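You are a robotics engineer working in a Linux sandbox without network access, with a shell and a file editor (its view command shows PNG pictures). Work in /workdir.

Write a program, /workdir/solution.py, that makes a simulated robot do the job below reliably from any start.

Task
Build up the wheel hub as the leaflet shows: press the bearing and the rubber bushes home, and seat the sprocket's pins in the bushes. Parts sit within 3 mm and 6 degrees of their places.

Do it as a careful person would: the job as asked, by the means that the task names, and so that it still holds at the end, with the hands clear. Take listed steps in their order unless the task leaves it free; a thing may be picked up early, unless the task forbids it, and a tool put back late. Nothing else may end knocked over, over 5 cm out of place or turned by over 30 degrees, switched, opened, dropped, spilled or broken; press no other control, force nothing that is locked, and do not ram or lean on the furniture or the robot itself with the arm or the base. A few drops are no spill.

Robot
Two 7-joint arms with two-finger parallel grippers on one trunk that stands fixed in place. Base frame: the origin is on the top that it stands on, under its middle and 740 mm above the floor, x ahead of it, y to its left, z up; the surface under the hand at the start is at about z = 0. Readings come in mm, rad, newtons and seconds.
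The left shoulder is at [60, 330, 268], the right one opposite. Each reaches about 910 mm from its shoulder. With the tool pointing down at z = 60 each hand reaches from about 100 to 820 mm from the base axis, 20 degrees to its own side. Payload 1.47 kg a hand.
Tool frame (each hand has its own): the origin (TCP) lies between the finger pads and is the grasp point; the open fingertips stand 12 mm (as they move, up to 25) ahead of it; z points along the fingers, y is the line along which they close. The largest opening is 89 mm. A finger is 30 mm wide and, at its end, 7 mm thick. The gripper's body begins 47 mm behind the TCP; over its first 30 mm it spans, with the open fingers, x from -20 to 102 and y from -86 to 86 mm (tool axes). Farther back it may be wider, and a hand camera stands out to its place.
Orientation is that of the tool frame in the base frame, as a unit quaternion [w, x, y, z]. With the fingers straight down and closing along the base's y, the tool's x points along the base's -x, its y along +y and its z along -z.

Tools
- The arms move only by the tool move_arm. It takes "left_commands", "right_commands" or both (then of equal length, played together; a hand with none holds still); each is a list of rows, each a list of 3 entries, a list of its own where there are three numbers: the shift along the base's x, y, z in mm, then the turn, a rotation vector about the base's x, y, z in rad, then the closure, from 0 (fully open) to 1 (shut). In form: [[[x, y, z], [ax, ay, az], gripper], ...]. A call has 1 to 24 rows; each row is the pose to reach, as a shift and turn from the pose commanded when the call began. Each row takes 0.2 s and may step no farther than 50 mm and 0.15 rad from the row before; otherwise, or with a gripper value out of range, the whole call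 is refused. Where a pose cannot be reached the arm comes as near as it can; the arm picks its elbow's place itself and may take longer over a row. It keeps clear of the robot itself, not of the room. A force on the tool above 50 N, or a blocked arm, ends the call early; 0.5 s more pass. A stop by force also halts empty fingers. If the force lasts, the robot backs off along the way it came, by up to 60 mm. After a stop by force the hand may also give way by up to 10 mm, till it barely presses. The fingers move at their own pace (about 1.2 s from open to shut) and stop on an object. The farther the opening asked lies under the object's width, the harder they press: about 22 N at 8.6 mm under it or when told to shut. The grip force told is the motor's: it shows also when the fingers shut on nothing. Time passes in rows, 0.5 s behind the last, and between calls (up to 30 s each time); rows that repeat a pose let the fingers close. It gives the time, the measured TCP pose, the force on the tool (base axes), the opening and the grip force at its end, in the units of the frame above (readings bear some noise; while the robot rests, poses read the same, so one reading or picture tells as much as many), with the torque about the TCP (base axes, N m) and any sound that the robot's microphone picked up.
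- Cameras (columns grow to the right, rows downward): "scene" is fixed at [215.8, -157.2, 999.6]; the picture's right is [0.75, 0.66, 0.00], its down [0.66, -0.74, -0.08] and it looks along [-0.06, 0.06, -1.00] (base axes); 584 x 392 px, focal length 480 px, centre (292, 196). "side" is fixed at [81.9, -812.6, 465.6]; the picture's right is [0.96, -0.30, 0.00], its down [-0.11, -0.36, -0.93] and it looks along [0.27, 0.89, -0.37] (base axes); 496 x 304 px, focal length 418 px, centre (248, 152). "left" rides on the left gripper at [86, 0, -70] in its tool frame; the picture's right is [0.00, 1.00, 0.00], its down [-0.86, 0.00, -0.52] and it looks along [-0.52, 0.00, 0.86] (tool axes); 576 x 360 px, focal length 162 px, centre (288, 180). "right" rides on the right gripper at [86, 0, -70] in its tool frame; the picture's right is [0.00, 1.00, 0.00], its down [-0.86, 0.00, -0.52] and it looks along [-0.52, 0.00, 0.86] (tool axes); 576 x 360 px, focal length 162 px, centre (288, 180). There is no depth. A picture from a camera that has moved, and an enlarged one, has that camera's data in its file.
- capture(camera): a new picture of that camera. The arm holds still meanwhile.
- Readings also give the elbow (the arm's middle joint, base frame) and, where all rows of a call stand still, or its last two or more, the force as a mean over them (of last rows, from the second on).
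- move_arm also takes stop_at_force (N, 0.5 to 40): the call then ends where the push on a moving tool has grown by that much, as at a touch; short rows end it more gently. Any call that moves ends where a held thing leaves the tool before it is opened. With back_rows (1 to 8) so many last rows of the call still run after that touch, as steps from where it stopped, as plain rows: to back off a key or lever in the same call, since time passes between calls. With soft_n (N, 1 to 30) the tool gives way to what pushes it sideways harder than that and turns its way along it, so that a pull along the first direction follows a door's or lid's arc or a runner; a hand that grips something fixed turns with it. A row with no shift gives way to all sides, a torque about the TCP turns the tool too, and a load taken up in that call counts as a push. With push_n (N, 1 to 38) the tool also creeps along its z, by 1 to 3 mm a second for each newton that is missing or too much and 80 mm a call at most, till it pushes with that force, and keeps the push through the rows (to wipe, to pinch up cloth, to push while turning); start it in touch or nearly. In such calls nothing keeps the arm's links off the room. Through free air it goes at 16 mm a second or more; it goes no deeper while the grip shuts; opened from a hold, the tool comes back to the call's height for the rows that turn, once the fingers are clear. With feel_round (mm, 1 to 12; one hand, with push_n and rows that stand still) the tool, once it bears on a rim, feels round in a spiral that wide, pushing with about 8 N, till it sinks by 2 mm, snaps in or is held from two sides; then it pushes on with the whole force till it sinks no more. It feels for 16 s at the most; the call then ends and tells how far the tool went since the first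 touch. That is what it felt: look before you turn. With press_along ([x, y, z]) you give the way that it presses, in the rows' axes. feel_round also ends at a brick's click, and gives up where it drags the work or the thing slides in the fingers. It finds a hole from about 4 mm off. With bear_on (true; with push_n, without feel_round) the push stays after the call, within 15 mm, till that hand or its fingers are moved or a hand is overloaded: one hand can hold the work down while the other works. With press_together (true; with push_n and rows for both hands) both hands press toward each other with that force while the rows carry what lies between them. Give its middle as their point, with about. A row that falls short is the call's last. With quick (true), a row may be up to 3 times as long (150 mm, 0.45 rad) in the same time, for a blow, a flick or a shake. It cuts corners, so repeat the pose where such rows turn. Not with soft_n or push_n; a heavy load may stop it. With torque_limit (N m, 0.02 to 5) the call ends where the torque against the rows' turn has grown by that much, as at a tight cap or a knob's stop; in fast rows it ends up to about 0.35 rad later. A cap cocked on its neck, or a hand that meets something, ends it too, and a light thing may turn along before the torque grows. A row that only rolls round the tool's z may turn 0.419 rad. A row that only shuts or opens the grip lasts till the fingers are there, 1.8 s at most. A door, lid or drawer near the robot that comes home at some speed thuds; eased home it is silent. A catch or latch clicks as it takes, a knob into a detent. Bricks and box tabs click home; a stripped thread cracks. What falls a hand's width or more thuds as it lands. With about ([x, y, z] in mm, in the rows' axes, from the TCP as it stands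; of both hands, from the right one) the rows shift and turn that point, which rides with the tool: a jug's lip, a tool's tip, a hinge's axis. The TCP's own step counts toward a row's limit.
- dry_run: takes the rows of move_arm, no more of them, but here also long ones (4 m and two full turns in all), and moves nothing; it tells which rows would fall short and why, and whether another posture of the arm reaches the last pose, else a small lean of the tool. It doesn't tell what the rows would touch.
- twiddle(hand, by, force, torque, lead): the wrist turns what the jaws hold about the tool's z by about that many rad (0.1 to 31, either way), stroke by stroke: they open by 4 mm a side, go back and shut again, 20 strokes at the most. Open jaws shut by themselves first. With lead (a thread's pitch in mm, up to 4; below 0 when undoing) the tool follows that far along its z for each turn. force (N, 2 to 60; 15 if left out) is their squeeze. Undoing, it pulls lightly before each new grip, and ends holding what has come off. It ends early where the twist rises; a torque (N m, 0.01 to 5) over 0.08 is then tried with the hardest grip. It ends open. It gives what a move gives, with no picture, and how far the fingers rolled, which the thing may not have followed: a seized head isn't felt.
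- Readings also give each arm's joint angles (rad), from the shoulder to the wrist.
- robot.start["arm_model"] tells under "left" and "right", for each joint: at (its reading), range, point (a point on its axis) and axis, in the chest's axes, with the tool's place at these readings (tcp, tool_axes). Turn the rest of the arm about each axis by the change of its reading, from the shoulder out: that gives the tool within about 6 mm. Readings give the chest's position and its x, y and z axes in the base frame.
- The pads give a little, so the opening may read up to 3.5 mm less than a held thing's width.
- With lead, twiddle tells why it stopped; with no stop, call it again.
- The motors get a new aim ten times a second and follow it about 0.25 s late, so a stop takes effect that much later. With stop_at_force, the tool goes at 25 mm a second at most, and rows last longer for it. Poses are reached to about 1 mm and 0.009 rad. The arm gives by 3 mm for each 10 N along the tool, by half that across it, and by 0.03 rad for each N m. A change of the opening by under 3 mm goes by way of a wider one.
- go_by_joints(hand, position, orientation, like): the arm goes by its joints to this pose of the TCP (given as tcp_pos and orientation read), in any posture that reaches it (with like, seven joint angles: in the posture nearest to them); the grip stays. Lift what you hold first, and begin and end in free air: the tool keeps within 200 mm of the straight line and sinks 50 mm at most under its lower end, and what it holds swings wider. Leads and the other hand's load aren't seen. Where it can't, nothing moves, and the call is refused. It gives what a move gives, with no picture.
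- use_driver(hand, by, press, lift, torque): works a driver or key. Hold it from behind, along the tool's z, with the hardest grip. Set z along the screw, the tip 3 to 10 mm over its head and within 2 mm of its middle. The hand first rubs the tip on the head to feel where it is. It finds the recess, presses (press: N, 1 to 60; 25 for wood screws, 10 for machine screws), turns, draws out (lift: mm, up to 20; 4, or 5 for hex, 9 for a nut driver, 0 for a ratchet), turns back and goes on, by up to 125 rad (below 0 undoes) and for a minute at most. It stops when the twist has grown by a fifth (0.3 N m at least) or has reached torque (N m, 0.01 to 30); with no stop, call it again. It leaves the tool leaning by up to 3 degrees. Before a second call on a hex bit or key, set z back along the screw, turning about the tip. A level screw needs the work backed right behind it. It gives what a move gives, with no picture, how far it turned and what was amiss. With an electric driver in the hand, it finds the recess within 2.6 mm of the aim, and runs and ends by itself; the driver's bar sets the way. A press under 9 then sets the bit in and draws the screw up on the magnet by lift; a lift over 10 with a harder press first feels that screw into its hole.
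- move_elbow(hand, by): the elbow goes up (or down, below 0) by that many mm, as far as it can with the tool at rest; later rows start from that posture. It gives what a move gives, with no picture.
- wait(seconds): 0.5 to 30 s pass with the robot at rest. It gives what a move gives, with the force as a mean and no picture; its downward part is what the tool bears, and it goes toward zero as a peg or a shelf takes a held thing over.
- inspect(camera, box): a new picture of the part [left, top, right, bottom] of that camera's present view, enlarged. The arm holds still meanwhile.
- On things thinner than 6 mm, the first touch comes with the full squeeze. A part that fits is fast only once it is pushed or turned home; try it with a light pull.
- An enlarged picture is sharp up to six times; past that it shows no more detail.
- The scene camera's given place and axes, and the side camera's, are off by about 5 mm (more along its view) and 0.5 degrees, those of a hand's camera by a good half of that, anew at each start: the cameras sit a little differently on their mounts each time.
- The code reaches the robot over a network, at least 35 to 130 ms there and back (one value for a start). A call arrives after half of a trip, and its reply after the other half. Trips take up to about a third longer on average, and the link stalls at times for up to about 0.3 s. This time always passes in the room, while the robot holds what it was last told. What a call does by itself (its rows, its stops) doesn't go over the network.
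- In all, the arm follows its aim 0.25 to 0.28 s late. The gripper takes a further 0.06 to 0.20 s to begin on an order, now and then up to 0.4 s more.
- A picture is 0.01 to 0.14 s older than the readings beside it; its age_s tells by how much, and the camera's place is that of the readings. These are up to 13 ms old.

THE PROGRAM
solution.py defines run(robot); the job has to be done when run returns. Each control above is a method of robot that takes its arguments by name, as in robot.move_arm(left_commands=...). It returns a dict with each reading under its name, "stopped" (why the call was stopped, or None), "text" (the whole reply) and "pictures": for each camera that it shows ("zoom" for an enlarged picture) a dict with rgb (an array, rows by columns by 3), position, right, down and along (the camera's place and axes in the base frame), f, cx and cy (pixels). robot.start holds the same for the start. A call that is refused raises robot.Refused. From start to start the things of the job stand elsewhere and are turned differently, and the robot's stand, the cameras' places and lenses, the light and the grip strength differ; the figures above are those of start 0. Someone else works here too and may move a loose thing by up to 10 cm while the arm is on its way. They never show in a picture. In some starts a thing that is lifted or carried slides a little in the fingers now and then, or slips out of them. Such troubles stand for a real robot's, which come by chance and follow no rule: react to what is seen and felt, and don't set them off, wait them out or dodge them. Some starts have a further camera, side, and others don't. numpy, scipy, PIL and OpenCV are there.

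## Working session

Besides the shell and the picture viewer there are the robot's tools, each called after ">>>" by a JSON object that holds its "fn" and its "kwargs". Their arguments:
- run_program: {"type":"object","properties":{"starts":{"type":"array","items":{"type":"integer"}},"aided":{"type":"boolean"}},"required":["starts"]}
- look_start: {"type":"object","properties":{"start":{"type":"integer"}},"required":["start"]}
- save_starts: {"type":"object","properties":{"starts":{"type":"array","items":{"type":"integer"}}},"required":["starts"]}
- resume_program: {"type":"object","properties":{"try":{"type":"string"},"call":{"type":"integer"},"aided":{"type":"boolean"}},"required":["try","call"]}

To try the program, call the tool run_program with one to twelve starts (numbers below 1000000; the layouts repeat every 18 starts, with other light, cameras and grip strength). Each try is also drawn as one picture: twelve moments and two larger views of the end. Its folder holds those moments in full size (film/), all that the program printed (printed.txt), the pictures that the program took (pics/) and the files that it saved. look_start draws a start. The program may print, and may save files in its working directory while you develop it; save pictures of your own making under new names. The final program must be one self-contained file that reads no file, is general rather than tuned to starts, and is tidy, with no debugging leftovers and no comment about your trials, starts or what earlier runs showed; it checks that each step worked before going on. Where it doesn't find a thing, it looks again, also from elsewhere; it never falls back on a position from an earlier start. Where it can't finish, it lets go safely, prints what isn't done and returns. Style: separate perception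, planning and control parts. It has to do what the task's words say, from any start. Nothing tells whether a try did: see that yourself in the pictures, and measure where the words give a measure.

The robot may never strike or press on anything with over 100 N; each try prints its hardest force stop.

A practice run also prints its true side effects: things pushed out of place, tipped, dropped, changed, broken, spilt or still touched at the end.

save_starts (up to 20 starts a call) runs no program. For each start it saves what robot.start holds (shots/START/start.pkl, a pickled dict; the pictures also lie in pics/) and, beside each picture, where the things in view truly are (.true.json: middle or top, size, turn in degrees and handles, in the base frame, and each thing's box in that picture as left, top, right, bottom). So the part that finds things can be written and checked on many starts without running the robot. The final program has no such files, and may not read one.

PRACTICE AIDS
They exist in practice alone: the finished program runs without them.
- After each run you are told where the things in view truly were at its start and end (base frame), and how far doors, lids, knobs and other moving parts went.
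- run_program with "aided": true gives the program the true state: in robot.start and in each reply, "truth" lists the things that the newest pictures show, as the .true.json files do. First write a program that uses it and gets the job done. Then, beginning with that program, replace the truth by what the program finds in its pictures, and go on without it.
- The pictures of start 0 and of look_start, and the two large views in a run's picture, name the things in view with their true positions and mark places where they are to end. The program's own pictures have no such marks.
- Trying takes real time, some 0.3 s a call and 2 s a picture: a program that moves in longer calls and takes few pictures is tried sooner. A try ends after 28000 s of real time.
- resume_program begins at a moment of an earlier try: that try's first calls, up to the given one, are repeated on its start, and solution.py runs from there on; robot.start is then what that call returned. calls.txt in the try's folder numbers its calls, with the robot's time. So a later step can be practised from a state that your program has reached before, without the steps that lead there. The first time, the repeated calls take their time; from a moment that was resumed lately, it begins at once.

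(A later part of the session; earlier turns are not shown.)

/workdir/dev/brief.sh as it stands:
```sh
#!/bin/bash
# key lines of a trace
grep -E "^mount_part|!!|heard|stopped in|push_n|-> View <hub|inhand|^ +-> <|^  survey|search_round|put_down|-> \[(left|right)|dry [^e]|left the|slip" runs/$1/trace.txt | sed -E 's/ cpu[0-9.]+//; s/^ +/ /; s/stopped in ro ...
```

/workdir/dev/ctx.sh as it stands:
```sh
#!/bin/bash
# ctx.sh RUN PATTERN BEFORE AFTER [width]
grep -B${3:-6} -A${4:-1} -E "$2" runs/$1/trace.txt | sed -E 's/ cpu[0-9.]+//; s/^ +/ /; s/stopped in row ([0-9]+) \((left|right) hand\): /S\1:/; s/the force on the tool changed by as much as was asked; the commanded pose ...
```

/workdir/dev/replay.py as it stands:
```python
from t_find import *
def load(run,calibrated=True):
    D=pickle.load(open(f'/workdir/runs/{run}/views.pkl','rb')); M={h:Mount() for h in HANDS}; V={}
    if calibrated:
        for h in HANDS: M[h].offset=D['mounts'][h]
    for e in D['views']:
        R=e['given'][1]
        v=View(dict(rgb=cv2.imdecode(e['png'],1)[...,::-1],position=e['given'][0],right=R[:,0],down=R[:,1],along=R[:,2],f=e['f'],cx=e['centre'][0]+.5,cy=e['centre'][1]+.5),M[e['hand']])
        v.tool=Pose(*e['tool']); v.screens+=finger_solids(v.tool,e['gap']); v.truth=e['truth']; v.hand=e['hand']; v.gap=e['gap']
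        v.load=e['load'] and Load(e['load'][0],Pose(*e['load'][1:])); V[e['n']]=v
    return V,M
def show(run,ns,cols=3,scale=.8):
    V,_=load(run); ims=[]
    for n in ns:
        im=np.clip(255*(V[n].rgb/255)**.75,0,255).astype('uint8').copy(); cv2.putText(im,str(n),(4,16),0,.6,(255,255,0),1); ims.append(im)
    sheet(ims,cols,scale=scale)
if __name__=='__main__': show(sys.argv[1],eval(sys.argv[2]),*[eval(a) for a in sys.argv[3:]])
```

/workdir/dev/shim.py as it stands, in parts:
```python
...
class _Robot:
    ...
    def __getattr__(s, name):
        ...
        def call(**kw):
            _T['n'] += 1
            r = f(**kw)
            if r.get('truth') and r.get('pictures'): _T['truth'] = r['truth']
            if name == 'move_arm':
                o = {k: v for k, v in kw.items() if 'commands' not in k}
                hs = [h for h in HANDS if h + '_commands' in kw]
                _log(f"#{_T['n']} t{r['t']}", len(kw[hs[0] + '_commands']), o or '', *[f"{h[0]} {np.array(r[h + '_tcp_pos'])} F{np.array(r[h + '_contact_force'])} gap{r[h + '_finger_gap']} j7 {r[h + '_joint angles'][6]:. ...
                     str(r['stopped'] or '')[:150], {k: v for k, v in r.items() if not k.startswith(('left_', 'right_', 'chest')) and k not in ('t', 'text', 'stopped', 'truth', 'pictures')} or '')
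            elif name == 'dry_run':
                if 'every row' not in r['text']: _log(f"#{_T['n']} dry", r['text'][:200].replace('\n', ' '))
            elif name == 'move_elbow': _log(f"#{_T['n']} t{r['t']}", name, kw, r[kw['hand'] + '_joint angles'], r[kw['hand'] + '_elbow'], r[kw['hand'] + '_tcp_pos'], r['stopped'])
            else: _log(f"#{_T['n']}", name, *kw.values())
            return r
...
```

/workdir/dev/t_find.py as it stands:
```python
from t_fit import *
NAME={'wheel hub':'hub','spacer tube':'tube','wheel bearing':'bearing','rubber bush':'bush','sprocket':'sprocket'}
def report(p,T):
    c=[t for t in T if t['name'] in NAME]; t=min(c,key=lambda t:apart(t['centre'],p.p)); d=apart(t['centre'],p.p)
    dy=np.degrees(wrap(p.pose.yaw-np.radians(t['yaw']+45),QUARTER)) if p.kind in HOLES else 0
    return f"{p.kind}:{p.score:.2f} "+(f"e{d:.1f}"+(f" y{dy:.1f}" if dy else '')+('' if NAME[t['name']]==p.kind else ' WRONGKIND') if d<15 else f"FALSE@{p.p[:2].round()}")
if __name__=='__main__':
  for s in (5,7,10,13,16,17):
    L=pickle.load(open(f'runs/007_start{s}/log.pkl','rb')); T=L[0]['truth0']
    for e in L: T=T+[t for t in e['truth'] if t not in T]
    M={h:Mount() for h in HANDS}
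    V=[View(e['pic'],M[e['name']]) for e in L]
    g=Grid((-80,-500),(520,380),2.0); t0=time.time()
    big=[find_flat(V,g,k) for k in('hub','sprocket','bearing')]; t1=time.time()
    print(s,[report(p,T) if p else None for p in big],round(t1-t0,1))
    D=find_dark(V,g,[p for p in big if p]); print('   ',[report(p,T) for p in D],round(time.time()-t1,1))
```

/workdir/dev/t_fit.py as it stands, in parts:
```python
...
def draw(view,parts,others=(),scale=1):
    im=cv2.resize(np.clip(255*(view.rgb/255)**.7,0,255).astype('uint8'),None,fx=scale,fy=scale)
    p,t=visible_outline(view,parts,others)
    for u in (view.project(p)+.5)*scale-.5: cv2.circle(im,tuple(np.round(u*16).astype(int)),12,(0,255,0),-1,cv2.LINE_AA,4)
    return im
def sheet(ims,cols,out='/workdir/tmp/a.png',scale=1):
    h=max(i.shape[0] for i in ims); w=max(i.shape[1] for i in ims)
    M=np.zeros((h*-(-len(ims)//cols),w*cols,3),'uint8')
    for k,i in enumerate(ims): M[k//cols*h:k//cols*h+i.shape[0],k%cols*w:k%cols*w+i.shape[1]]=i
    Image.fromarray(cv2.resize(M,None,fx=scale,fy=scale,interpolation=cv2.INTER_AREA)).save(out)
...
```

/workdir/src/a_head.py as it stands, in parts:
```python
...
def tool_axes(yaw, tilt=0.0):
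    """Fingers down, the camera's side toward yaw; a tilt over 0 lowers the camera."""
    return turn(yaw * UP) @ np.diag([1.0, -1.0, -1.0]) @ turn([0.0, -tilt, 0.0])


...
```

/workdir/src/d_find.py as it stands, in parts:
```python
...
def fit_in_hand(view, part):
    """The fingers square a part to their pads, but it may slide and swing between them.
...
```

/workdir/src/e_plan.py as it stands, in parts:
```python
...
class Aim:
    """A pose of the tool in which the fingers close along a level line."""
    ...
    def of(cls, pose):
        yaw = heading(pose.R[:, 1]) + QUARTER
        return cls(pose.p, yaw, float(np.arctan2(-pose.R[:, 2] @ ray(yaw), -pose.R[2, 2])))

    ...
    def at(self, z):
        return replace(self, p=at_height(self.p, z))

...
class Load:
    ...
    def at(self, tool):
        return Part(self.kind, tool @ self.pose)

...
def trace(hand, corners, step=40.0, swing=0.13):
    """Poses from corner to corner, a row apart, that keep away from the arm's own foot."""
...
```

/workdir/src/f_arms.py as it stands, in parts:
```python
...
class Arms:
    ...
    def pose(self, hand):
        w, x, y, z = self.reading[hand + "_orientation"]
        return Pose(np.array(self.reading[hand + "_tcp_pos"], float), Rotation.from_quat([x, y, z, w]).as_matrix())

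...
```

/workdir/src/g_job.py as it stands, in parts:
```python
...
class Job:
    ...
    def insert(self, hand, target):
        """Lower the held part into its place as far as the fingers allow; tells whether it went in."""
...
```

```bash
cd /workdir && dev/ctx.sh 011_start5 "50 N|above|blocked" 14 8 260
```

```text
 #132 t203.6 3 l [308.3 32.2 123.1] F[-0.6 -0.4 0.2] gap43.9 {"left joints allow a turn about the tool's z of": [4.887, -1.92]}
 sits left <bearing [ 0. 0. 23.] lean0.0 yaw0.0 s0.00 true[308.0, 32.0, 60.0] tilt5>
 #133 inspect left [240, 150, 336, 210]
 -> <bearing [308.3 31.4 53.4] lean0.0 yaw70.8 s0.90 true[307.0, 32.0, 52.0] tilt0> 
 press_home <bearing [ 0. 0. 23.] lean0.0 yaw0.0 s0.00 true[307.0, 32.0, 52.0] tilt0>
 first_in_reach 144 ways
 -> Way(0.4 left Aim([308.1 31.8 80.5] 60 0) 0) 
 travel left Aim([308.1 31.8 110.5] 60 0) 0.0
 route 4 z123 room 28
 #135 t205.8 5 l [308.1 31.3 110.5] F[0.3 0.2 0.3] gap0.0 {"left joints allow a turn about the tool's z of": [4.887, -1.92]}
 #136 t206.7 2 l [308.1 31.2 110.6] F[-0.1 0. 0.4] gap0.0 {"left joints allow a turn about the tool's z of": [4.887, -1.92]}
 #137 t208.1 4 l [308.6 33. 96.1] F[-0.3 -0.2 -0.4] gap0.0 {"left joints allow a turn about the tool's z of": [4.887, -1.92]}
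 #138 t209.1 2 l [308.5 31.9 96. ] F[0.4 0.5 0.4] gap0.0 {"left joints allow a turn about the tool's z of": [4.887, -1.92]}
 #139 t211.6 11 {'saf': 5} l [307.3 31.8 80.9] F[ 0. 0.6 -1.1] gap0.0 S10:touch {"left joints allow a turn about the tool's z of": [4.887, -1.92], 'heard': 'snap', 'stopped in row 10 (left hand)': "the force on the tool changed by as much as was asked; the com
 #140 t212.7 6 {'push_n': 14} l [310. 28.9 80.5] F[-2. 0.1 1.8] gap0.0 S3:the force on the tool passed its limit at 50 N (the readings are from after the stop); the commanded pose is now the mea {"left joints allow a turn about the tool's z of": [5.76, -1.92],
 #141 t214.5 6 l [308.8 31.5 125. ] F[-0.5 0.1 0.7] gap0.0 {"left joints allow a turn about the tool's z of": [4.887, -1.92], 'stops so far': '1, the hardest at 50 N'}
do_step 2
 bring bush
 pick <bush [396.7 217.7 11. ] lean0.0 yaw0.0 s0.78 true[396.0, 218.0, 11.0] tilt0> <bush [38. 0. 23.] lean0.0 yaw0.0 s0.00 true[100.0, 21.0, 11.0] tilt0>
 first_in_reach 45 ways
 -> Way(3.0 left Aim([396. 214.9 37.3] -105 20) 44) 
 travel left Aim([391.5 198.4 84.3] -105 20) 43.8
 route 4 z125 room 30
 #143 t221.1 22 l [387.6 191.1 125.3] F[0. 0.3 0. ] gap43.7 {"left joints allow a turn about the tool's z of": [2.094, -4.887], 'stops so far': '1, the hardest at 50 N'}
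 #144 t222.9 6 l [390.4 198.8 85. ] F[-0.5 -0.4 0.6] gap43.7 {"left joints allow a turn about the tool's z of": [2.094, -4.887], 'stops so far': '1, the hardest at 50 N'}
 #145 inspect left [239, 138, 335, 198]
 confirm [View] <bush [396.7 217.7 11. ] lean0.0 yaw0.0 s0.78 true[396.0, 218.0, 11.0] tilt0>
 -> <bush [396.9 217.9 11. ] lean0.0 yaw0.0 s0.81 true[396.0, 218.0, 11.0] tilt0> 
 #146 t224.4 4 l [393.9 202.9 70.1] F[-1. -0.6 0. ] gap43.7 {"left joints allow a turn about the tool's z of": [2.094, -3.84], 'stops so far': '1, the hardest at 50 N'}
 #147 t225.4 2 l [393.4 203.4 70. ] F[-0.1 -0.1 0.6] gap43.7 {"left joints allow a turn about the tool's z of": [2.094, -3.84], 'stops so far': '1, the hardest at 50 N'}
 #148 t227.9 10 {'saf': 6} l [396.1 214.8 38.2] F[ 0.6 0.2 -0.2] gap43.7 {"left joints allow a turn about the tool's z of": [2.618, -3.84], 'stops so far': '1, the hardest at 50 N'}
 #149 t229.1 3 l [396.1 215.7 36.9] F[-0.4 -0.8 0. ] gap43.7 {"left joints allow a turn about the tool's z of": [2.618, -3.84], 'stops so far': '1, the hardest at 50 N'}
 #150 t230.7 2 l [396.1 215.8 36.9] F[0. 0.4 0. ] gap22.1 {"left joints allow a turn about the tool's z of": [2.618, -3.84], 'stops so far': '1, the hardest at 50 N'}
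 #151 t232.1 4 l [392.2 198.2 83.8] F[ 0.1 -0.2 -0.4] gap22.1 {"left joints allow a turn about the tool's z of": [2.094, -4.014], 'stops so far': '1, the hardest at 50 N'}
 hover left <bush [38. 0. 23.] lean0.0 yaw0.0 s0.00 true[100.0, 21.0, 11.0] tilt0>
 first_in_reach 24 ways
 -> Way(1.3 left Aim([343.4 17.2 85.8] -105 20) 34) 
 travel left Aim([343.4 17.2 120.9] -105 20)
 route 4 z121 room 25
 #153 t235.4 13 l [342. 17.7 120.8] F[0.2 0.5 0.5] gap22.1 {"left joints allow a turn about the tool's z of": [2.793, -3.665], 'stops so far': '1, the hardest at 50 N'}
 see_hub left
 #154 inspect left [246, 97, 417, 203]
 -> View <hub [309. 31.2 28. ] lean0.0 yaw71.0 s0.95 true[308.0, 32.0, 28.0] tilt0 yaw71>
 see_load left
 #155 inspect left [240, 171, 336, 231]
 fit_in_hand View <bush [342.7 19.2 94.3] lean0.1 yaw0.0 s0.00 true[342.0, 19.0, 95.0] tilt1>
 fit_at_height View <bush [342.7 19.2 94.3] lean0.1 yaw0.0 s0.00 true[342.0, 19.0, 95.0] tilt1>
 -> <bush [343.6 21. 94.3] lean1.9 yaw0.0 s0.46 true[342.0, 19.0, 95.0] tilt1> 
 -> <bush [343.1 18.1 95.7] lean5.4 yaw89.9 s0.90 true[342.0, 19.0, 95.0] tilt1> 
 -> None inhand [ 7.2 -0.7 23.5]
 -> True 
 insert left <bush [38. 0. 23.] lean0.0 yaw0.0 s0.00 true[100.0, 21.0, 11.0] tilt0>
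 #156 t237.1 4 l [344.9 20.9 98.1] F[-0.6 -0.2 0. ] gap22.1 {"left joints allow a turn about the tool's z of": [2.793, -3.665], 'stops so far': '1, the hardest at 50 N'}
 #157 t238.1 2 l [344.5 19.8 96.8] F[-0.1 0.4 0.4] gap22.1 {"left joints allow a turn about the tool's z of": [2.793, -3.665], 'stops so far': '1, the hardest at 50 N'}
 #158 t239.6 7 {'saf': 4} l [344.7 20. 91.5] F[-0.3 -0.1 0.3] gap22.1 S5:touch {"left joints allow a turn about the tool's z of": [2.793, -3.665], 'stops so far': '1, the hardest at 50 N', 'stopped in row 5 (left hand)': "the force on the tool changed by as mu
 #159 t241.8 8 {'push_n': 6} l [344.6 20.2 84.1] F[-1.6 3.6 8.9] gap22.1 {"left joints allow a turn about the tool's z of": [2.793, -3.665], 'stops so far': '1, the hardest at 50 N'}
 see_hub left
 #160 inspect left [250, 124, 436, 240]
 -> View <hub [308.8 31.2 28. ] lean0.0 yaw70.9 s0.93 true[308.0, 32.0, 28.0] tilt0 yaw71>
 -> True 
 let_go left
 #161 t243.7 2 l [344.5 20.2 84.2] F[-0.8 -0.5 -0.7] gap34.2 {"left joints allow a turn about the tool's z of": [2.793, -3.665], 'stops so far': '1, the hardest at 50 N'}
 #162 t244.9 3 l [344.7 19.9 120.5] F[-0.2 0. 0.2] gap34.2 {"left joints allow a turn about the tool's z of": [2.793, -3.665], 'stops so far': '1, the hardest at 50 N'}
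 sits left <bush [38. 0. 23.] lean0.0 yaw0.0 s0.00 true[100.0, 21.0, 11.0] tilt0>
 #163 inspect left [240, 141, 336, 201]
 -> <bush [345. 18.8 52. ] lean0.0 yaw70.9 s0.84 true[344.0, 19.0, 52.0] tilt0> 
 press_home <bush [38. 0. 23.] lean0.0 yaw0.0 s0.00 true[100.0, 21.0, 11.0] tilt0>
 first_in_reach 144 ways
 -> Way(0.5 left Aim([344.7 18.8 86.5] -150 0) 0) 
 travel left Aim([344.7 18.8 116.5] -150 0) 0.0
 route 4 z120 room 28
 #165 t248.2 11 l [345.3 18.7 116.9] F[-0.6 0.1 1.1] gap0.0 {"left joints allow a turn about the tool's z of": [1.222, -4.712], 'stops so far': '1, the hardest at 50 N'}
 #166 t249.2 2 l [345.3 18.6 117. ] F[-0.3 -0.6 0.4] gap0.0 {"left joints allow a turn about the tool's z of": [1.222, -4.712], 'stops so far': '1, the hardest at 50 N'}
 #167 t250.6 4 l [344.2 19.3 101.8] F[-0.5 -1.1 0.3] gap0.0 {"left joints allow a turn about the tool's z of": [1.92, -4.712], 'stops so far': '1, the hardest at 50 N'}
 #168 t253.2 11 {'saf': 5} l [344.5 18.6 86.4] F[0.5 0.3 1.3] gap0.0 S10:touch {"left joints allow a turn about the tool's z of": [1.92, -4.712], 'heard': 'snap', 'stops so far': '1, the hardest at 50 N', 'stopped in row 10 (left hand)': "the force on the tool
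 #169 t255.0 6 {'push_n': 14} l [345. 17.4 86.3] F[-5.6 2.9 13.5] gap0.0 {"left joints allow a turn about the tool's z of": [1.92, -4.712], 'stops so far': '1, the hardest at 50 N'}
 #170 t256.8 6 l [344.3 20.3 125.9] F[ 0.4 0.4 -0.4] gap0.0 {"left joints allow a turn about the tool's z of": [1.222, -5.585], 'stops so far': '1, the hardest at 50 N'}
do_step 3
 bring bush
 pick <bush [101.7 20.3 11. ] lean0.0 yaw0.0 s0.65 true[100.0, 21.0, 11.0] tilt0> <bush [ 0. 38. 23.] lean0.0 yaw0.0 s0.00 true[100.0, 21.0, 11.0] tilt0>
 first_in_reach 68 ways
 -> Way(2.8 left Aim([104.5 20.3 37.3] -0 20) 44) 
 travel left Aim([121.6 20.3 84.3] -0 20) 43.8
 route 4 z126 room 23
 #172 t264.5 22 l [121.8 21. 105.6] F[0.1 0.2 0. ] gap43.6 {"left joints allow a turn about the tool's z of": [3.84, -2.793], 'stops so far': '1, the hardest at 50 N'}
 #173 t265.9 4 l [121. 20.6 85.7] F[-0.4 -0.9 0. ] gap43.6 {"left joints allow a turn about the tool's z of": [3.84, -2.793], 'stops so far': '1, the hardest at 50 N'}
 #174 inspect left [240, 137, 336, 197]
 confirm [View] <bush [101.7 20.3 11. ] lean0.0 yaw0.0 s0.65 true[100.0, 21.0, 11.0] tilt0>
 -> <bush [100.5 20.1 11. ] lean0.0 yaw0.0 s0.86 true[100.0, 21.0, 11.0] tilt0> 
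 #175 t267.4 4 l [115.5 19.7 69.5] F[-0.6 0.2 0.1] gap43.6 {"left joints allow a turn about the tool's z of": [3.665, -2.793], 'stops so far': '1, the hardest at 50 N'}
 #176 t269.9 10 {'saf': 6} l [104.1 20.4 36.8] F[-0.6 -1.1 -0.8] gap43.6 {"left joints allow a turn about the tool's z of": [3.665, -2.793], 'stops so far': '1, the hardest at 50 N'}
 #177 t271.1 3 l [103.4 20.3 37.1] F[-1.2 -0.9 1.1] gap43.6 {"left joints allow a turn about the tool's z of": [3.665, -2.793], 'stops so far': '1, the hardest at 50 N'}
 #178 t272.7 2 l [103.4 20.3 37. ] F[ 0.1 -0.2 0.2] gap20.6 {"left joints allow a turn about the tool's z of": [3.665, -2.793], 'stops so far': '1, the hardest at 50 N'}
 #179 t274.1 4 l [119.5 19.6 85. ] F[-0.4 0.8 0.2] gap20.6 {"left joints allow a turn about the tool's z of": [3.84, -2.793], 'stops so far': '1, the hardest at 50 N'}
 hover left <bush [ 0. 38. 23.] lean0.0 yaw0.0 s0.00 true[100.0, 21.0, 11.0] tilt0>
 first_in_reach 24 ways
 -> Way(1.2 left Aim([323.8 65.7 85.8] -30 20) 34) 
 travel left Aim([323.8 65.7 121. ] -30 20)
 route 4 z121 room 21
 #181 t277.6 14 l [324.9 65.6 120.5] F[-0.6 0.6 -0.5] gap20.6 {"left joints allow a turn about the tool's z of": [4.189, -2.793], 'stops so far': '1, the hardest at 50 N'}
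 see_hub left
 #182 inspect left [240, 79, 436, 201]
 -> View <hub [309.4 31.2 28. ] lean0.0 yaw70.9 s0.97 true[308.0, 32.0, 28.0] tilt0 yaw70>
 see_load left
 #183 inspect left [240, 171, 336, 231]
 fit_in_hand View <bush [323. 66. 94.] lean0.1 yaw60.0 s0.00 true[323.0, 67.0, 96.0] tilt1>
 fit_at_height View <bush [323. 66. 94.] lean0.1 yaw60.0 s0.00 true[323.0, 67.0, 96.0] tilt1>
 -> <bush [321.1 67.5 94. ] lean2.4 yaw60.0 s0.62 true[323.0, 67.0, 96.0] tilt1> 
 -> <bush [324. 66. 96.4] lean6.2 yaw60.0 s0.90 true[323.0, 67.0, 96.0] tilt1> 
 -> None inhand [ 6.1 -0.5 23. ]
 -> True 
 insert left <bush [ 0. 38. 23.] lean0.0 yaw0.0 s0.00 true[151.0, -25.0, 11.0] tilt0>
 #184 t279.6 5 l [320.5 66.7 97.1] F[-0.8 -0.1 0. ] gap20.6 {"left joints allow a turn about the tool's z of": [4.189, -2.793], 'stops so far': '1, the hardest at 50 N'}
 #185 t280.5 2 l [320.5 66.7 97.1] F[0.8 0.2 0. ] gap20.6 {"left joints allow a turn about the tool's z of": [4.189, -2.793], 'stops so far': '1, the hardest at 50 N'}
 #186 t281.5 2 l [321.6 67.1 96.6] F[-0.2 0.5 -0.9] gap20.6 {"left joints allow a turn about the tool's z of": [4.189, -2.793], 'stops so far': '1, the hardest at 50 N'}
 #187 t283.1 7 {'saf': 4} l [322.2 67.3 90.9] F[-0.5 -0.8 1.7] gap20.6 S5:touch {"left joints allow a turn about the tool's z of": [4.189, -2.793], 'stops so far': '1, the hardest at 50 N', 'stopped in row 5 (left hand)': "the force on the tool changed by as m
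 #188 t285.2 8 {'push_n': 6} l [322.3 66.9 90.9] F[-0.5 1.2 4. ] gap20.6 {"left joints allow a turn about the tool's z of": [4.189, -2.793], 'stops so far': '1, the hardest at 50 N'}
 #189 t286.8 5 l [320. 66.7 117.8] F[-0.1 0.3 -0.3] gap20.6 {"left joints allow a turn about the tool's z of": [4.189, -3.491], 'stops so far': '1, the hardest at 50 N'}
 -> False 
 !! Setback("the bush didn't go in")
 !! Setback("the bush didn't go in")
do_step 3
 bring bush
 hover left <bush [ 0. 38. 23.] lean0.0 yaw0.0 s0.00 true[151.0, -25.0, 11.0] tilt0>
 first_in_reach 24 ways
 -> Way(1.1 left Aim([322.1 66.4 85.1] 60 14) 34) 
 travel left Aim([322.1 66.4 118.8] 60 14)
 route 4 z119 room 25
 #191 t291.0 17 l [322.8 66.3 118.5] F[ 0.2 -0.8 -0.6] gap20.6 {"left joints allow a turn about the tool's z of": [4.363, -2.094], 'stops so far': '1, the hardest at 50 N'}
 see_hub left
 #192 inspect left [228, 145, 361, 227]
 -> View <hub [309.4 30.7 28. ] lean0.0 yaw70.8 s0.93 true[308.0, 32.0, 28.0] tilt0 yaw70>
 see_load left
 #193 inspect left [240, 173, 336, 233]
 fit_in_hand View <bush [324. 66.7 94.5] lean0.2 yaw59.5 s0.00 true[323.0, 67.0, 94.0] tilt5>
 fit_at_height View <bush [324. 66.7 94.5] lean0.2 yaw59.5 s0.00 true[323.0, 67.0, 94.0] tilt5>
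 -> <bush [323.9 66.6 94.5] lean3.5 yaw59.5 s0.82 true[323.0, 67.0, 94.0] tilt5> 
 -> <bush [323.9 66.6 94.5] lean3.5 yaw59.5 s0.82 true[323.0, 67.0, 94.0] tilt5> 
 -> None inhand [ 6. -0.5 23. ]
 -> True 
 insert left <bush [ 0. 38. 23.] lean0.0 yaw0.0 s0.00 true[151.0, -25.0, 11.0] tilt0>
 #194 t292.6 4 l [322.2 67.4 96.1] F[-0.3 0.2 0. ] gap20.6 {"left joints allow a turn about the tool's z of": [4.189, -2.269], 'stops so far': '1, the hardest at 50 N'}
 #195 t293.6 2 l [323.2 67.3 97. ] F[ 0. -0.8 -0.3] gap20.6 {"left joints allow a turn about the tool's z of": [4.189, -2.269], 'stops so far': '1, the hardest at 50 N'}
 #196 t295.1 7 {'saf': 4} l [323. 67.7 91.5] F[-0.1 -0.1 -0.4] gap20.6 S5:touch {"left joints allow a turn about the tool's z of": [4.189, -2.269], 'stops so far': '1, the hardest at 50 N', 'stopped in row 5 (left hand)': "the force on the tool changed by as m
 #197 t297.3 8 {'push_n': 6} l [322.6 67.9 90.9] F[-2.7 1. 3.3] gap20.6 {"left joints allow a turn about the tool's z of": [4.189, -2.269], 'stops so far': '1, the hardest at 50 N'}
 #198 t298.9 5 l [323.4 67.1 117.7] F[-0.1 -0.8 -1.3] gap20.6 {"left joints allow a turn about the tool's z of": [4.363, -2.269], 'stops so far': '1, the hardest at 50 N'}
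 -> False 
 !! Setback("the bush didn't go in")
 !! Setback("the bush didn't go in")
do_step 3
 bring bush
 hover left <bush [ 0. 38. 23.] lean0.0 yaw0.0 s0.00 true[151.0, -25.0, 11.0] tilt0>
 first_in_reach 24 ways
 -> Way(1.3 left Aim([321.4 65.6 85.5] -90 17) 34) 
 travel left Aim([321.4 65.6 118.7] -90 17)
 route 4 z119 room 25
 #200 t304.1 22 l [321. 65. 118.3] F[-0.7 0.6 -0.2] gap20.6 {"left joints allow a turn about the tool's z of": [3.142, -3.491], 'stops so far': '1, the hardest at 50 N'}
 #201 t305.3 3 l [321.1 65.1 118.3] F[-0.5 0.3 0.4] gap20.6 {"left joints allow a turn about the tool's z of": [3.142, -3.491], 'stops so far': '1, the hardest at 50 N'}
 see_hub left
 #202 inspect left [161, 7, 455, 191]
 -> View <hub [309.3 31.1 28. ] lean0.0 yaw70.8 s0.95 true[308.0, 32.0, 28.0] tilt0 yaw70>
 see_load left
 #203 inspect left [240, 173, 336, 233]
 fit_in_hand View <bush [321.9 65.1 94.2] lean0.4 yaw90.0 s0.00 true[321.0, 66.0, 93.0] tilt3>
 fit_at_height View <bush [321.9 65.1 94.2] lean0.4 yaw90.0 s0.00 true[321.0, 66.0, 93.0] tilt3>
 -> <bush [322. 65.1 94.2] lean0.2 yaw90.0 s0.73 true[321.0, 66.0, 93.0] tilt3> 
 -> <bush [322. 65.1 94.2] lean0.2 yaw90.0 s0.73 true[321.0, 66.0, 93.0] tilt3> 
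 -> None inhand [ 6. -0.6 23. ]
 -> True 
 insert left <bush [ 0. 38. 23.] lean0.0 yaw0.0 s0.00 true[151.0, -25.0, 11.0] tilt0>
< truncated lines 171-278 >
...-272.9 370.3] F[-0.6 -0.1 -0.2] gap88.8 j7 -2.4 el562 {"left joints allow a turn about the tool's z of": [2.443, -4.538], "right joints allow a turn about the tool's z of": [6.283, -0.698]
 #250 t373.9 6 l [431.5 200.7 370.6] F[-0.3 -0.1 -0.1] gap88.9 r [ 429.6 -272.8 370.2] F[-0.2 0.6 0.1] gap88.8 j7 -2.4 el562 {"left joints allow a turn about the tool's z of": [1.92, -5.061], "right joints allow a turn about the tool's z of": [6.283, -0.698], 
 #251 t375.4 move_elbow {'hand': 'left', 'by': 150} [-1.541, 0.567, 2.225, 1.89, -0.436, 1.618, -1.874] [102.5, 458.8, 536.0] [431.5, 200.9, 371.1] None
 #252 t376.2 move_elbow {'hand': 'right', 'by': 150} [0.316, -0.346, -0.129, 1.977, -0.045, 1.506, -2.417] [12.9, -352.3, 562.0] [429.6, -272.9, 370.3] None
 #253 inspect left [136, 0, 440, 190]
 #254 inspect right [136, 0, 440, 190]
 #255 t377.9 5 l [379.6 202.7 369. ] F[ 0.7 -0.2 -0.2] gap88.9 r [ 378.8 -273.4 370.1] F[ 0.9 -0.2 0.1] gap88.8 j7 -2.4 el548 {"left joints allow a turn about the tool's z of": [2.094, -5.236], "right joints allow a turn about the tool's z of": [6.283, -2.094]
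 #256 inspect left [136, 0, 440, 190]
 #257 inspect right [136, 0, 440, 190]
 #258 t379.6 5 l [379.1 253.4 370.2] F[ 0.1 -0.5 0.2] gap88.9 r [ 379.4 -322.2 369.9] F[ 0.1 0.3 -0.3] gap88.8 j7 -2.5 el548 {"left joints allow a turn about the tool's z of": [2.094, -5.411], "right joints allow a turn about the tool's z of": [6.283, -1.92], 
 #259 inspect left [136, 0, 440, 190]
 #260 inspect right [136, 0, 440, 190]
 #261 t382.4 10 l [118.9 203.6 371.4] F[ 0.8 0.4 -0.2] gap88.9 r [ 119.9 -233.7 369.3] F[0.6 0.2 0.9] gap88.8 j7 -2.2 el405 {"left joints allow a turn about the tool's z of": [4.189, -4.363], "right joints allow a turn about the tool's z of": [2.618, -3.142], 
 #262 t383.2 move_elbow {'hand': 'left', 'by': 150} [-1.77, 1.131, 3.06, 2.389, -0.079, 1.878, -1.307] [15.2, 569.7, 440.9] [119.0, 203.6, 371.4] None
 #263 t384.5 move_elbow {'hand': 'right', 'by': 150} [0.841, -1.213, 0.051, 2.412, 0.049, 1.937, -1.744] [-116.5, -517.2, 420.5] [120.0, -233.5, 369.4] None
 #264 inspect left [136, 0, 440, 190]
 #265 inspect right [136, 0, 440, 190]
 #266 t386.2 5 l [170.8 204. 369.1] F[ 0.7 0.2 -0.1] gap88.9 r [ 169.4 -234.3 369.7] F[ 0.9 0.3 -0.1] gap88.8 j7 -1.8 el443 {"left joints allow a turn about the tool's z of": [3.665, -4.538], "right joints allow a turn about the tool's z of": [4.189, -3.142], 
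 #267 inspect left [136, 0, 440, 190]
 #268 inspect right [136, 0, 440, 190]
 #269 t387.9 5 l [168.9 253.1 369.8] F[ 0.7 -0.2 -0.1] gap88.9 r [ 169.9 -282.1 370.1] F[0. 0.1 0.5] gap88.8 j7 -1.9 el419 {"left joints allow a turn about the tool's z of": [3.665, -4.887], "right joints allow a turn about the tool's z of": [4.014, -3.316], '
 #270 inspect left [136, 0, 440, 190]
 #271 inspect right [136, 0, 440, 190]
 locate_hub [View, View, View, View, View, View, View, View, View, View, View, View]
 -> True 
 -> None [<sprocket [ 308.4 -202.2 21. ] lean0.0 yaw30.3 s0.90 true[309.0, -203.0, 21.0] tilt0 yaw30>, <bush [ 31.5 -136.5 11. ] lean0.0 yaw0.0 s0.86 true[32.0, -137.0, 11.0] tilt0>, <bush [ 385.6 -515. 11. ] lean0.0 yaw0.0 s0.50 true[32.0, -137.0, 11.0] tilt0
 pick <bush [ 31.5 -136.5 11. ] lean0.0 yaw0.0 s0.86 true[32.0, -137.0, 11.0] tilt0> <bush [ -0. -38. 23.] lean0.0 yaw0.0 s0.00 true[32.0, -137.0, 11.0] tilt0>
 first_in_reach 73 ways
 #272 t420.3 22 l [259.2 588.9 360.9] F[-0.5 -0.4 0.4] gap88.9 {"left joints allow a turn about the tool's z of": [3.316, -3.665], 'stops so far': '1, the hardest at 50 N'}
 #273 t421.5 move_elbow {'hand': 'left', 'by': 150} [-2.991, 0.737, 2.454, 2.101, -0.44, 1.651, -0.63] [-101.8, 389.5, 511.3] [259.8, 589.3, 360.1] None
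 -> Way(1.4 right Aim([ 32.2 -136.9 37. ] 150 12) 44) 
 travel right Aim([ 23.2 -131.7 85.9] 150 12) 43.8
 route 4 z370 room 23
 #275 t426.0 17 r [ 23.2 -132.1 86.5] F[-0.6 -0.5 0.9] gap43.3 {"right joints allow a turn about the tool's z of": [0.524, -3.142], 'stops so far': '1, the hardest at 50 N'}
 #276 inspect right [239, 139, 335, 199]
 confirm [View] <bush [ 31.5 -136.5 11. ] lean0.0 yaw0.0 s0.86 true[32.0, -137.0, 11.0] tilt0>
 -> <bush [ 32. -136.4 11. ] lean0.0 yaw0.0 s0.84 true[32.0, -137.0, 11.0] tilt0> 
 #277 t427.8 4 r [ 26.4 -132.1 71.3] F[-0.3 -0.3 0.4] gap43.3 {"right joints allow a turn about the tool's z of": [0.175, -3.142], 'stops so far': '1, the hardest at 50 N'}
 #278 t428.7 2 r [ 26.4 -133.1 71.4] F[ 0. -0.1 -0.5] gap43.3 {"right joints allow a turn about the tool's z of": [0.0, -3.142], 'stops so far': '1, the hardest at 50 N'}
 #279 t431.3 10 {'saf': 6} r [ 32.6 -137. 37.3] F[ 0.4 -0.1 -0.4] gap43.3 {"right joints allow a turn about the tool's z of": [0.0, -3.142], 'stops so far': '1, the hardest at 50 N'}
 #280 t432.5 3 r [ 32.7 -136.9 37.3] F[ 0.2 -0.3 -1. ] gap43.3 {"right joints allow a turn about the tool's z of": [0.0, -3.142], 'stops so far': '1, the hardest at 50 N'}
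 #281 t434.1 2 r [ 33.8 -136.9 37.2] F[0.6 1.6 0.2] gap20.3 {"right joints allow a turn about the tool's z of": [0.0, -3.142], 'stops so far': '1, the hardest at 50 N'}
 #282 t435.4 4 r [ 22.6 -131.3 85.1] F[-0.1 0.3 0.4] gap20.3 {"right joints allow a turn about the tool's z of": [0.524, -3.142], 'stops so far': '1, the hardest at 50 N'}
 hover right <bush [ -0. -38. 23.] lean0.0 yaw0.0 s0.00 true[32.0, -137.0, 11.0] tilt0>
 first_in_reach 24 ways
 -> Way(0.8 right Aim([299.1 -5. 84.8] 150 12) 34) 
 travel right Aim([299.1 -5. 121.2] 150 12)
 route 4 z340 room 18
 #284 t441.6 22 r [256.1 -25. 339.1] F[ 0.3 -0.1 0.5] gap20.3 {"right joints allow a turn about the tool's z of": [5.411, -1.745], 'stops so far': '1, the hardest at 50 N'}
 #285 t445.0 14 r [298.6 -5.9 121.2] F[ 0.1 -0.2 -0.7] gap20.3 {"right joints allow a turn about the tool's z of": [4.363, -1.571], 'stops so far': '1, the hardest at 50 N'}
 see_hub right
 #286 inspect right [231, 81, 437, 209]
 -> View <hub [308.3 32.3 28. ] lean0.0 yaw70.7 s0.92 true[308.0, 32.0, 28.0] tilt0 yaw70>
 see_load right
 #287 inspect right [239, 172, 335, 232]
 fit_in_hand View <bush [296.9 -4.6 95.3] lean0.3 yaw0.2 s0.00 true[297.0, -5.0, 98.0] tilt1>
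 fit_at_height View <bush [296.9 -4.6 95.3] lean0.3 yaw0.2 s0.00 true[297.0, -5.0, 98.0] tilt1>
 -> <bush [300.9 -6.2 95.3] lean3.9 yaw0.3 s0.62 true[297.0, -5.0, 98.0] tilt1> 
 -> <bush [296.3 -3.6 98.5] lean2.9 yaw0.3 s0.85 true[297.0, -5.0, 98.0] tilt1> 
 -> None inhand [ 7.6 0.6 21.9]
 -> True 
 insert right <bush [ -0. -38. 23.] lean0.0 yaw0.0 s0.00 true[273.0, 44.0, 51.0] tilt0>
 #288 t446.9 5 r [298.8 -5.6 95.5] F[-0.5 0.4 -0.3] gap20.3 {"right joints allow a turn about the tool's z of": [4.363, -1.571], 'stops so far': '1, the hardest at 50 N'}
 #289 t448.6 7 {'saf': 4} r [299.2 -5.2 89.2] F[-0.5 0.7 0.9] gap20.3 S6:touch {"right joints allow a turn about the tool's z of": [4.363, -1.571], 'stops so far': '1, the hardest at 50 N', 'stopped in row 6 (right hand)': "the force on the tool changed by as 
 #290 t450.8 8 {'push_n': 6} r [299.4 -5.5 83.2] F[-1.7 -3.3 5.5] gap20.3 {"right joints allow a turn about the tool's z of": [4.363, -1.571], 'stops so far': '1, the hardest at 50 N'}
 see_hub right
 #291 inspect right [230, 97, 464, 243]
 -> View <hub [308.4 32.1 28. ] lean0.0 yaw70.6 s0.88 true[308.0, 32.0, 28.0] tilt0 yaw70>
 -> True 
 let_go right
 #292 t452.8 2 r [299.4 -5.5 83.2] F[ 0. -0.6 -0.3] gap33.4 {"right joints allow a turn about the tool's z of": [4.363, -1.571], 'stops so far': '1, the hardest at 50 N'}
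 #293 t453.9 3 r [299.1 -5.2 120.9] F[-0.9 -0.8 -0.4] gap33.4 {"right joints allow a turn about the tool's z of": [4.363, -1.571], 'stops so far': '1, the hardest at 50 N'}
 sits right <bush [ -0. -38. 23.] lean0.0 yaw0.0 s0.00 true[273.0, 44.0, 51.0] tilt0>
 #294 inspect right [239, 144, 335, 204]
 -> <bush [295.7 -3.7 52.4] lean0.0 yaw70.6 s0.80 true[296.0, -5.0, 52.0] tilt0> 
 press_home <bush [ -0. -38. 23.] lean0.0 yaw0.0 s0.00 true[273.0, 44.0, 51.0] tilt0>
 first_in_reach 144 ways
 -> Way(0.2 right Aim([295.7 -3.8 86.5] 150 0) 0) 
 travel right Aim([295.7 -3.8 116.5] 150 0) 0.0
 route 4 z121 room 27
 #296 t456.4 6 r [296.2 -4. 116. ] F[-0.1 0.2 -0.1] gap0.0 {"right joints allow a turn about the tool's z of": [4.712, -1.396], 'stops so far': '1, the hardest at 50 N'}
 #297 t457.4 2 r [296.2 -4. 116. ] F[-0.3 0.4 0.3] gap0.0 {"right joints allow a turn about the tool's z of": [4.712, -1.396], 'stops so far': '1, the hardest at 50 N'}
 #298 t458.8 4 r [296.3 -3.8 102.5] F[-0.5 -0.6 -0.7] gap0.0 {"right joints allow a turn about the tool's z of": [4.712, -1.396], 'stops so far': '1, the hardest at 50 N'}
 #299 t461.7 12 {'saf': 5} r [295.3 -3.5 86.6] F[-0.4 -0.3 0.1] gap0.0 S12:touch {"right joints allow a turn about the tool's z of": [4.712, -1.396], 'heard': 'snap', 'stops so far': '1, the hardest at 50 N', 'stopped in row 12 (right hand)': "the force on the
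 #300 t463.4 6 {'push_n': 14} r [295.4 -3.3 86.6] F[-3.3 -5.6 12.5] gap0.0 {"right joints allow a turn about the tool's z of": [4.712, -1.396], 'stops so far': '1, the hardest at 50 N'}
 #301 t465.0 5 r [295.4 -4.6 125.8] F[0. 0. 0.4] gap0.0 {"right joints allow a turn about the tool's z of": [4.712, -1.396], 'stops so far': '1, the hardest at 50 N'}
do_step 6
 bring sprocket
 pick <sprocket [ 308.4 -202.2 21. ] lean0.0 yaw30.3 s0.90 true[309.0, -203.0, 21.0] tilt0 yaw30> <sprocket [ 0. 0. 40.] lean0.0 yaw0.0 s0.00 true[309.0, -203.0, 21.0] tilt0 yaw30>
 first_in_reach 48 ways
 -> Way(0.3 right Aim([ 308.4 -202.2 51. ] 135 0) 62) 
 travel right Aim([ 308.4 -202.2 101. ] 135 0) 62.0
 route 4 z126 room 30
 #303 t467.9 9 r [ 308.6 -201.5 101.8] F[ 0.3 -0.3 0.5] gap61.4 {"right joints allow a turn about the tool's z of": [5.76, -1.92], 'stops so far': '1, the hardest at 50 N'}
 #304 inspect right [178, 93, 395, 228]
 confirm [View] <sprocket [ 308.4 -202.2 21. ] lean0.0 yaw30.3 s0.90 true[309.0, -203.0, 21.0] tilt0 yaw30>
 -> <sprocket [ 309.1 -202.5 21. ] lean0.0 yaw30.3 s0.84 true[309.0, -203.0, 21.0] tilt0 yaw30> 
 #305 t469.4 4 r [ 309. -202.4 85.1] F[-0.7 -0.5 -0.2] gap61.4 {"right joints allow a turn about the tool's z of": [5.76, -1.92], 'stops so far': '1, the hardest at 50 N'}
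 #306 t471.9 10 {'saf': 6} r [ 309.2 -202.7 51.8] F[-0.7 -0.9 0. ] gap61.4 {"right joints allow a turn about the tool's z of": [5.585, -1.92], 'stops so far': '1, the hardest at 50 N'}
 #307 t473.1 3 r [ 309.4 -202.8 50.6] F[ 0.6 -0.1 0.4] gap61.4 {"right joints allow a turn about the tool's z of": [5.585, -1.92], 'stops so far': '1, the hardest at 50 N'}
 #308 t475.4 2 r [ 309. -201.9 50.6] F[-0.2 -0.2 0. ] gap40.5 {"right joints allow a turn about the tool's z of": [5.585, -1.92], 'stops so far': '1, the hardest at 50 N'}
 #309 t477.6 4 r [ 309.2 -202.7 100.8] F[-0.1 -0.4 -5.5] gap40.5 {"right joints allow a turn about the tool's z of": [5.76, -1.92], 'stops so far': '1, the hardest at 50 N'}
 hover right <sprocket [ 0. 0. 40.] lean0.0 yaw0.0 s0.00 true[309.0, -203.0, 21.0] tilt0 yaw30>
 first_in_reach 4 ways
 -> Way(0.2 right Aim([308.4 32.6 97.6] 85 0) 52) 
 travel right Aim([301.5 -47.5 140.6] 85 0)
 route 4 z141 room 25
 #311 t480.7 12 r [301.2 -47. 140.3] F[-0.4 -0.3 -4.7] gap40.5 {"right joints allow a turn about the tool's z of": [3.84, -2.443], 'stops so far': '1, the hardest at 50 N'}
 see_hub right
 #312 inspect right [157, 0, 418, 163]
 -> View <hub [308.5 32.3 28. ] lean0.0 yaw70.6 s0.94 true[308.0, 32.0, 28.0] tilt0 yaw70>
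 travel right Aim([308.4 32.6 140.6] 85 0)
 route 4 z141 room 25
 #313 t483.1 8 r [308.5 31.6 141. ] F[-0.8 -0.2 -5. ] gap40.5 {"right joints allow a turn about the tool's z of": [3.491, -2.443], 'stops so far': '1, the hardest at 50 N'}
 see_load right
 #314 inspect right [163, 109, 409, 263]
 fit_in_hand View <sprocket [308.2 31.7 111.7] lean0.1 yaw70.6 s0.00 true[309.0, 31.0, 111.0] tilt0 yaw70>
 -> <sprocket [308.8 32.2 111.6] lean0.4 yaw70.5 s0.77 true[309.0, 31.0, 111.0] tilt0 yaw70> 
 -> None inhand [ 0.1 0.5 29.6]
 -> True 
 insert right <sprocket [ 0. 0. 40.] lean0.0 yaw0.0 s0.00 true[309.0, 31.0, 111.0] tilt0 yaw70>
 #315 t484.8 4 r [308.4 33. 118.5] F[-0.1 1.3 -4.9] gap40.5 {"right joints allow a turn about the tool's z of": [3.491, -2.443], 'stops so far': '1, the hardest at 50 N'}
 #316 t485.8 2 r [308.1 32.9 118.2] F[ 0. -0.1 -5. ] gap40.5 {"right joints allow a turn about the tool's z of": [3.491, -2.443], 'stops so far': '1, the hardest at 50 N'}
 #317 t487.6 13 {'saf': 4} r [307.9 32.5 109.5] F[-1. -0.1 -4.4] gap40.5 S6:touch {"right joints allow a turn about the tool's z of": [3.491, -2.443], 'stops so far': '1, the hardest at 50 N', 'stopped in row 6 (right hand)': "the force on the tool changed by 
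 #318 t489.8 8 {'push_n': 6} r [308.3 32.5 97.5] F[-2.5 -3.6 3.5] gap40.5 {"right joints allow a turn about the tool's z of": [3.491, -2.618], 'stops so far': '1, the hardest at 50 N'}
 -> True 
 let_go right
 #319 t491.4 2 r [308.2 32.5 97.5] F[-0.2 -0.7 0.2] gap51.8 {"right joints allow a turn about the tool's z of": [3.491, -2.618], 'stops so far': '1, the hardest at 50 N'}
 #320 t492.6 3 r [307.4 31.9 134.4] F[ 0.3 -0.5 0.9] gap51.8 {"right joints allow a turn about the tool's z of": [3.491, -2.443], 'stops so far': '1, the hardest at 50 N'}
 sits right <sprocket [ 0. 0. 40.] lean0.0 yaw0.0 s0.00 true[309.0, 31.0, 111.0] tilt0 yaw70>
 #321 inspect right [172, 103, 404, 248]
 -> <sprocket [308.4 32.8 68.2] lean0.0 yaw70.5 s0.80 true[308.0, 32.0, 68.0] tilt0 yaw70> 
 press_home <sprocket [ 0. 0. 40.] lean0.0 yaw0.0 s0.00 true[308.0, 32.0, 68.0] tilt0 yaw70>
 first_in_reach 144 ways
 -> Way(0.2 right Aim([308.5 32.3 113.5] 90 0) 0) 
 travel right Aim([308.5 32.3 143.5] 90 0) 0.0
 route 4 z144 room 30
 #323 t494.8 5 r [309.7 32.8 143.9] F[-0.3 -0.5 0. ] gap0.0 {"right joints allow a turn about the tool's z of": [3.665, -2.443], 'stops so far': '1, the hardest at 50 N'}
 #324 t495.8 2 r [309.7 32.8 143.8] F[-0.8 0. 0.2] gap0.0 {"right joints allow a turn about the tool's z of": [3.665, -2.443], 'stops so far': '1, the hardest at 50 N'}
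 #325 t497.2 4 r [308.2 32.6 129.5] F[ 0.1 0.6 -0.1] gap0.0 {"right joints allow a turn about the tool's z of": [3.665, -2.443], 'stops so far': '1, the hardest at 50 N'}
 #326 t500.0 12 {'saf': 5} r [308. 32.3 113.4] F[ 0.1 -0.8 -0.2] gap0.0 S11:touch {"right joints allow a turn about the tool's z of": [3.665, -2.443], 'stops so far': '1, the hardest at 50 N', 'stopped in row 11 (right hand)': "the force on the tool changed by
 #327 t501.8 6 {'push_n': 14} r [308.1 32.4 113.4] F[-4.7 -4.3 15.4] gap0.0 {"right joints allow a turn about the tool's z of": [3.665, -2.443], 'stops so far': '1, the hardest at 50 N'}
 #328 t503.6 6 r [308.2 31.8 152.2] F[-0.1 0.2 1. ] gap0.0 {"right joints allow a turn about the tool's z of": [3.665, -2.443], 'stops so far': '1, the hardest at 50 N'}
finish
 #329 t505.1 5 r [308.7 30.9 339.5] F[ 0.2 -0.7 -1.1] gap0.0 {"right joints allow a turn about the tool's z of": [3.665, -2.443], 'stops so far': '1, the hardest at 50 N'}
```

```bash
cd /workdir && python3 - <<'E'
import re,glob
for f in glob.glob('runs/011_*/trace.txt'):
    L=[]
    for l in open(f):
        l=l.rstrip('\n'); h=re.search(r"'heard': '([^']*)'",l); sh=re.search(r"'[a-z ]*short[^']*': '([^']*)'",l)
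        l=re.sub(r''' \{["'](left|right) joints allow.*''','',l)+(f' heard:{h.group(1)}' if h else '')+(f' SHORT:{sh.group(1)[:90]}' if sh else '')
        L.append(l)
    open(f,'w').write('\n'.join(L))
p='dev/shim.py'; s=open(p).read()
s=s.replace("""{k: v for k, v in r.items() if not k.startswith(('left_', 'right_', 'chest')) and k not in ('t', 'text', 'stopped', 'truth', 'pictures')} or '')""",
"""*[f'{k[:30]}:{str(v)[:110]}' for k, v in r.items() if not k.startswith(('left_', 'right_', 'chest', 'stop')) and 'joints allow' not in k and k not in ('t', 'text', 'truth', 'pictures')])""")
s=s.replace("""el{r[h + '_elbow'][2]:.0f}\"""","""el{r[h + '_elbow'][2]:.0f},{r[h + '_joint angles'][2]:.1f}\"""")
open(p,'w').write(s)
E
sed -i 's/ el\[0-9\]+\/\// el[-0-9,.]+\/\//' dev/ctx.sh dev/brief.sh
cat > dev/t_hand.py <<'E'
from replay import *
np.set_printoptions(precision=1)
def held_views(runs):
    out=[]
    for run in runs:
        V,M=load(run); ns=sorted(V)
        tr=open(f'runs/{run}/trace.txt').read().split('\n')
        for i,l in enumerate(tr):
            if 'see_load' in l:
                n=int(tr[i+1].split()[0][1:]); v=V[n]; part=v.load.at(v.tool)
                t=min([t for t in v.truth if NAME.get(t['name'])==part.kind],key=lambda t:np.linalg.norm(t['centre']-part.p))
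                out.append((run,n,v,part,t))
    return out
if __name__=='__main__':
  for run,n,v,part,t in held_views(sys.argv[1:]):
    f=fit_in_hand(v,part); a=Aim.of(v.tool); ax=tool_axes(a.yaw)*[1,1,-1]
    e=(f.p-t['centre'])@ax; e0=(part.p-t['centre'])@ax
    if abs(e).max()>1.2 or abs(np.degrees(f.pose.lean)-t['tilt'])>2 or abs(e0[[0,2]]).max()>1.6 or f.score<.6:
        print(run[-2:],n,part.kind,f'tilt{np.degrees(a.tilt):.0f} gap{v.gap} pred',e0,'fit',e,f"lean{np.degrees(f.pose.lean):.1f}/{t['tilt']} s{f.score:.2f}")
E
python3 dev/t_hand.py 011_start{1,2,3,4,5,6}; grep -c SHORT runs/011_*/trace.txt; python3 - <<'E'
import pickle
D=pickle.load(open('/workdir/runs/011_start5/views.pkl','rb')); print([t for t in D['views'][20]['truth'] if 'bear' in t['name'] or 'tube' in t['name']][:1])
E
```

```text
t1 56 tube tilt0 gap17.8 pred [ 0.3 -0.2  0.5] fit [-1.6 -0.4 -1.7] lean1.8/0 s0.78
t1 192 bush tilt12 gap21.4 pred [ 0.3  0.4 -0.6] fit [1.1 0.4 0.4] lean3.5/1 s0.98
t3 56 tube tilt-0 gap17.9 pred [ 1.6 -0.6  0.3] fit [ 2.3 -0.2  2.2] lean3.7/0 s0.77
t3 77 bearing tilt0 gap32.0 pred [ 2.  -0.8 -0.2] fit [ 0.1 -0.4 -0.2] lean0.6/0 s0.89
t3 180 bush tilt28 gap20.3 pred [ 0.6  1.5 -0.3] fit [ 1.1  1.  -0.3] lean7.1/0 s0.93
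t5 57 tube tilt0 gap16.6 pred [ 2.8 -0.2 -0.9] fit [ 0.3 -0.4 -0.9] lean0.6/1 s0.79
t5 89 bearing tilt-1 gap30.7 pred [ 0.4 -0.1  1.7] fit [ 1.5 -0.1  0.2] lean6.7/6 s0.85
t5 99 bearing tilt6 gap30.7 pred [ 0.9  1.3 -0.3] fit [ 0.5  1.3 -0.3] lean7.9/8 s0.83
t5 125 bearing tilt-0 gap30.8 pred [ 0.8  1.9 -0.3] fit [-0.8  1.5 -0.3] lean0.8/0 s0.91
t5 155 bush tilt20 gap22.1 pred [-0.4 -0.6 -0.7] fit [ 0.6 -1.3  0.7] lean5.4/1 s0.90
t5 183 bush tilt20 gap20.6 pred [ 0.5  0.9 -2. ] fit [1.3 0.4 0.4] lean6.2/1 s0.90
t5 203 bush tilt17 gap20.6 pred [ 1.  -0.9  1.2] fit [ 0.9 -1.   1.2] lean0.2/3 s0.73
t5 287 bush tilt12 gap20.3 pred [ 0.3  0.3 -2.7] fit [1.3 0.9 0.5] lean2.9/1 s0.85
t6 202 bush tilt0 gap21.5 pred [ 1.1 -0.8  0.5] fit [ 0.6 -0.7  0.5] lean0.9/0 s0.56
runs/011_start1/trace.txt:0
runs/011_start2/trace.txt:0
runs/011_start3/trace.txt:0
runs/011_start4/trace.txt:0
runs/011_start5/trace.txt:0
runs/011_start6/trace.txt:0
[{'name': 'spacer tube', 'centre': [307.0, 34.0, 101.0], 'size': [18.0, 18.0, 34.0], 'yaw': -98.0, 'tilt': 1, 'foot_top_z': [84.0, 118.0]}]
```

```bash
cd /workdir && cat > tmp/v.py <<'E'
import sys; sys.path.insert(0,'dev')
from t_hand import *
H={(r[-1],n):(v,p,t) for r,n,v,p,t in held_views(['011_start1','011_start3','011_start5'])}
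ims=[]
for k in [('1',56),('3',56),('3',180),('5',155),('5',183),('5',287),('5',89),('5',99)]:
    v,p,t=H[k]; ims.append(draw(v,[fit_in_hand(v,p)])[20:340,138:438])
sheet(ims,4,scale=1.15)
E
python3 tmp/v.py; dev/ctx.sh 011_start5 "#(8[2-9]|9[0-9]|10[0-9]|11[0-9]|12[0-9]|13[01]) t" 0 0 130 | grep -v '^--' | grep -E "saf|push|gap3[01].* gap|#8[2-6]" | head -30
```

```text
 #82 t136.6 6 {'saf': 4} l [307. 31.2 86.9] F[-1.1 0.3 -0.2] gap30.7 S4:touch 
 #83 t138.8 8 {'push_n': 6} l [307.1 31.8 85.4] F[-1.6 3.2 4.8] gap30.7 
 #84 t140.9 8 {'push_n': 6} l [307.1 31.9 85.3] F[-1. 3.4 3.9] gap30.7 
 #85 t142.5 5 l [307.8 30. 110.8] F[ 0.7 -0.5 -1.6] gap30.7 
 #92 t150.2 6 {'saf': 4} l [310.2 29.4 86.4] F[-1.2 1. 0.3] gap30.7 S6:touch 
 #93 t152.4 8 {'push_n': 6} l [310.1 29.6 84.9] F[-1.4 2.2 3.7] gap30.7 
 #94 t154.6 8 {'push_n': 6} l [310. 29.7 84.8] F[-1.9 2.1 3.4] gap30.7 
 #104 t165.5 4 {'saf': 4} l [314.4 32.8 85.6] F[-0.2 -0.3 -0.4] gap30.7 
 #105 t167.7 8 {'push_n': 6} l [314.5 32.8 85.2] F[-1. -0.4 4.1] gap30.7 
 #109 t175.1 7 {'saf': 3} l [241.4 166.3 32. ] F[-0.2 0.1 -1.2] gap30.7 
 #110 t176.9 7 {'saf': 2} l [242. 166. 29.4] F[ 0.1 0. -0.4] gap30.7 S6:touch 
 #118 t187.0 10 {'saf': 6} l [237.5 164.7 28.1] F[ 0. 0.6 -0.3] gap53.9 
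 #128 t198.9 6 {'saf': 4} l [308.7 32.4 84.3] F[-0.6 0.6 -0.2] gap30.8 S6:touch 
 #129 t201.1 8 {'push_n': 6} l [308.8 32.6 82.6] F[-0.1 0.3 -0.7] gap31.2 
```

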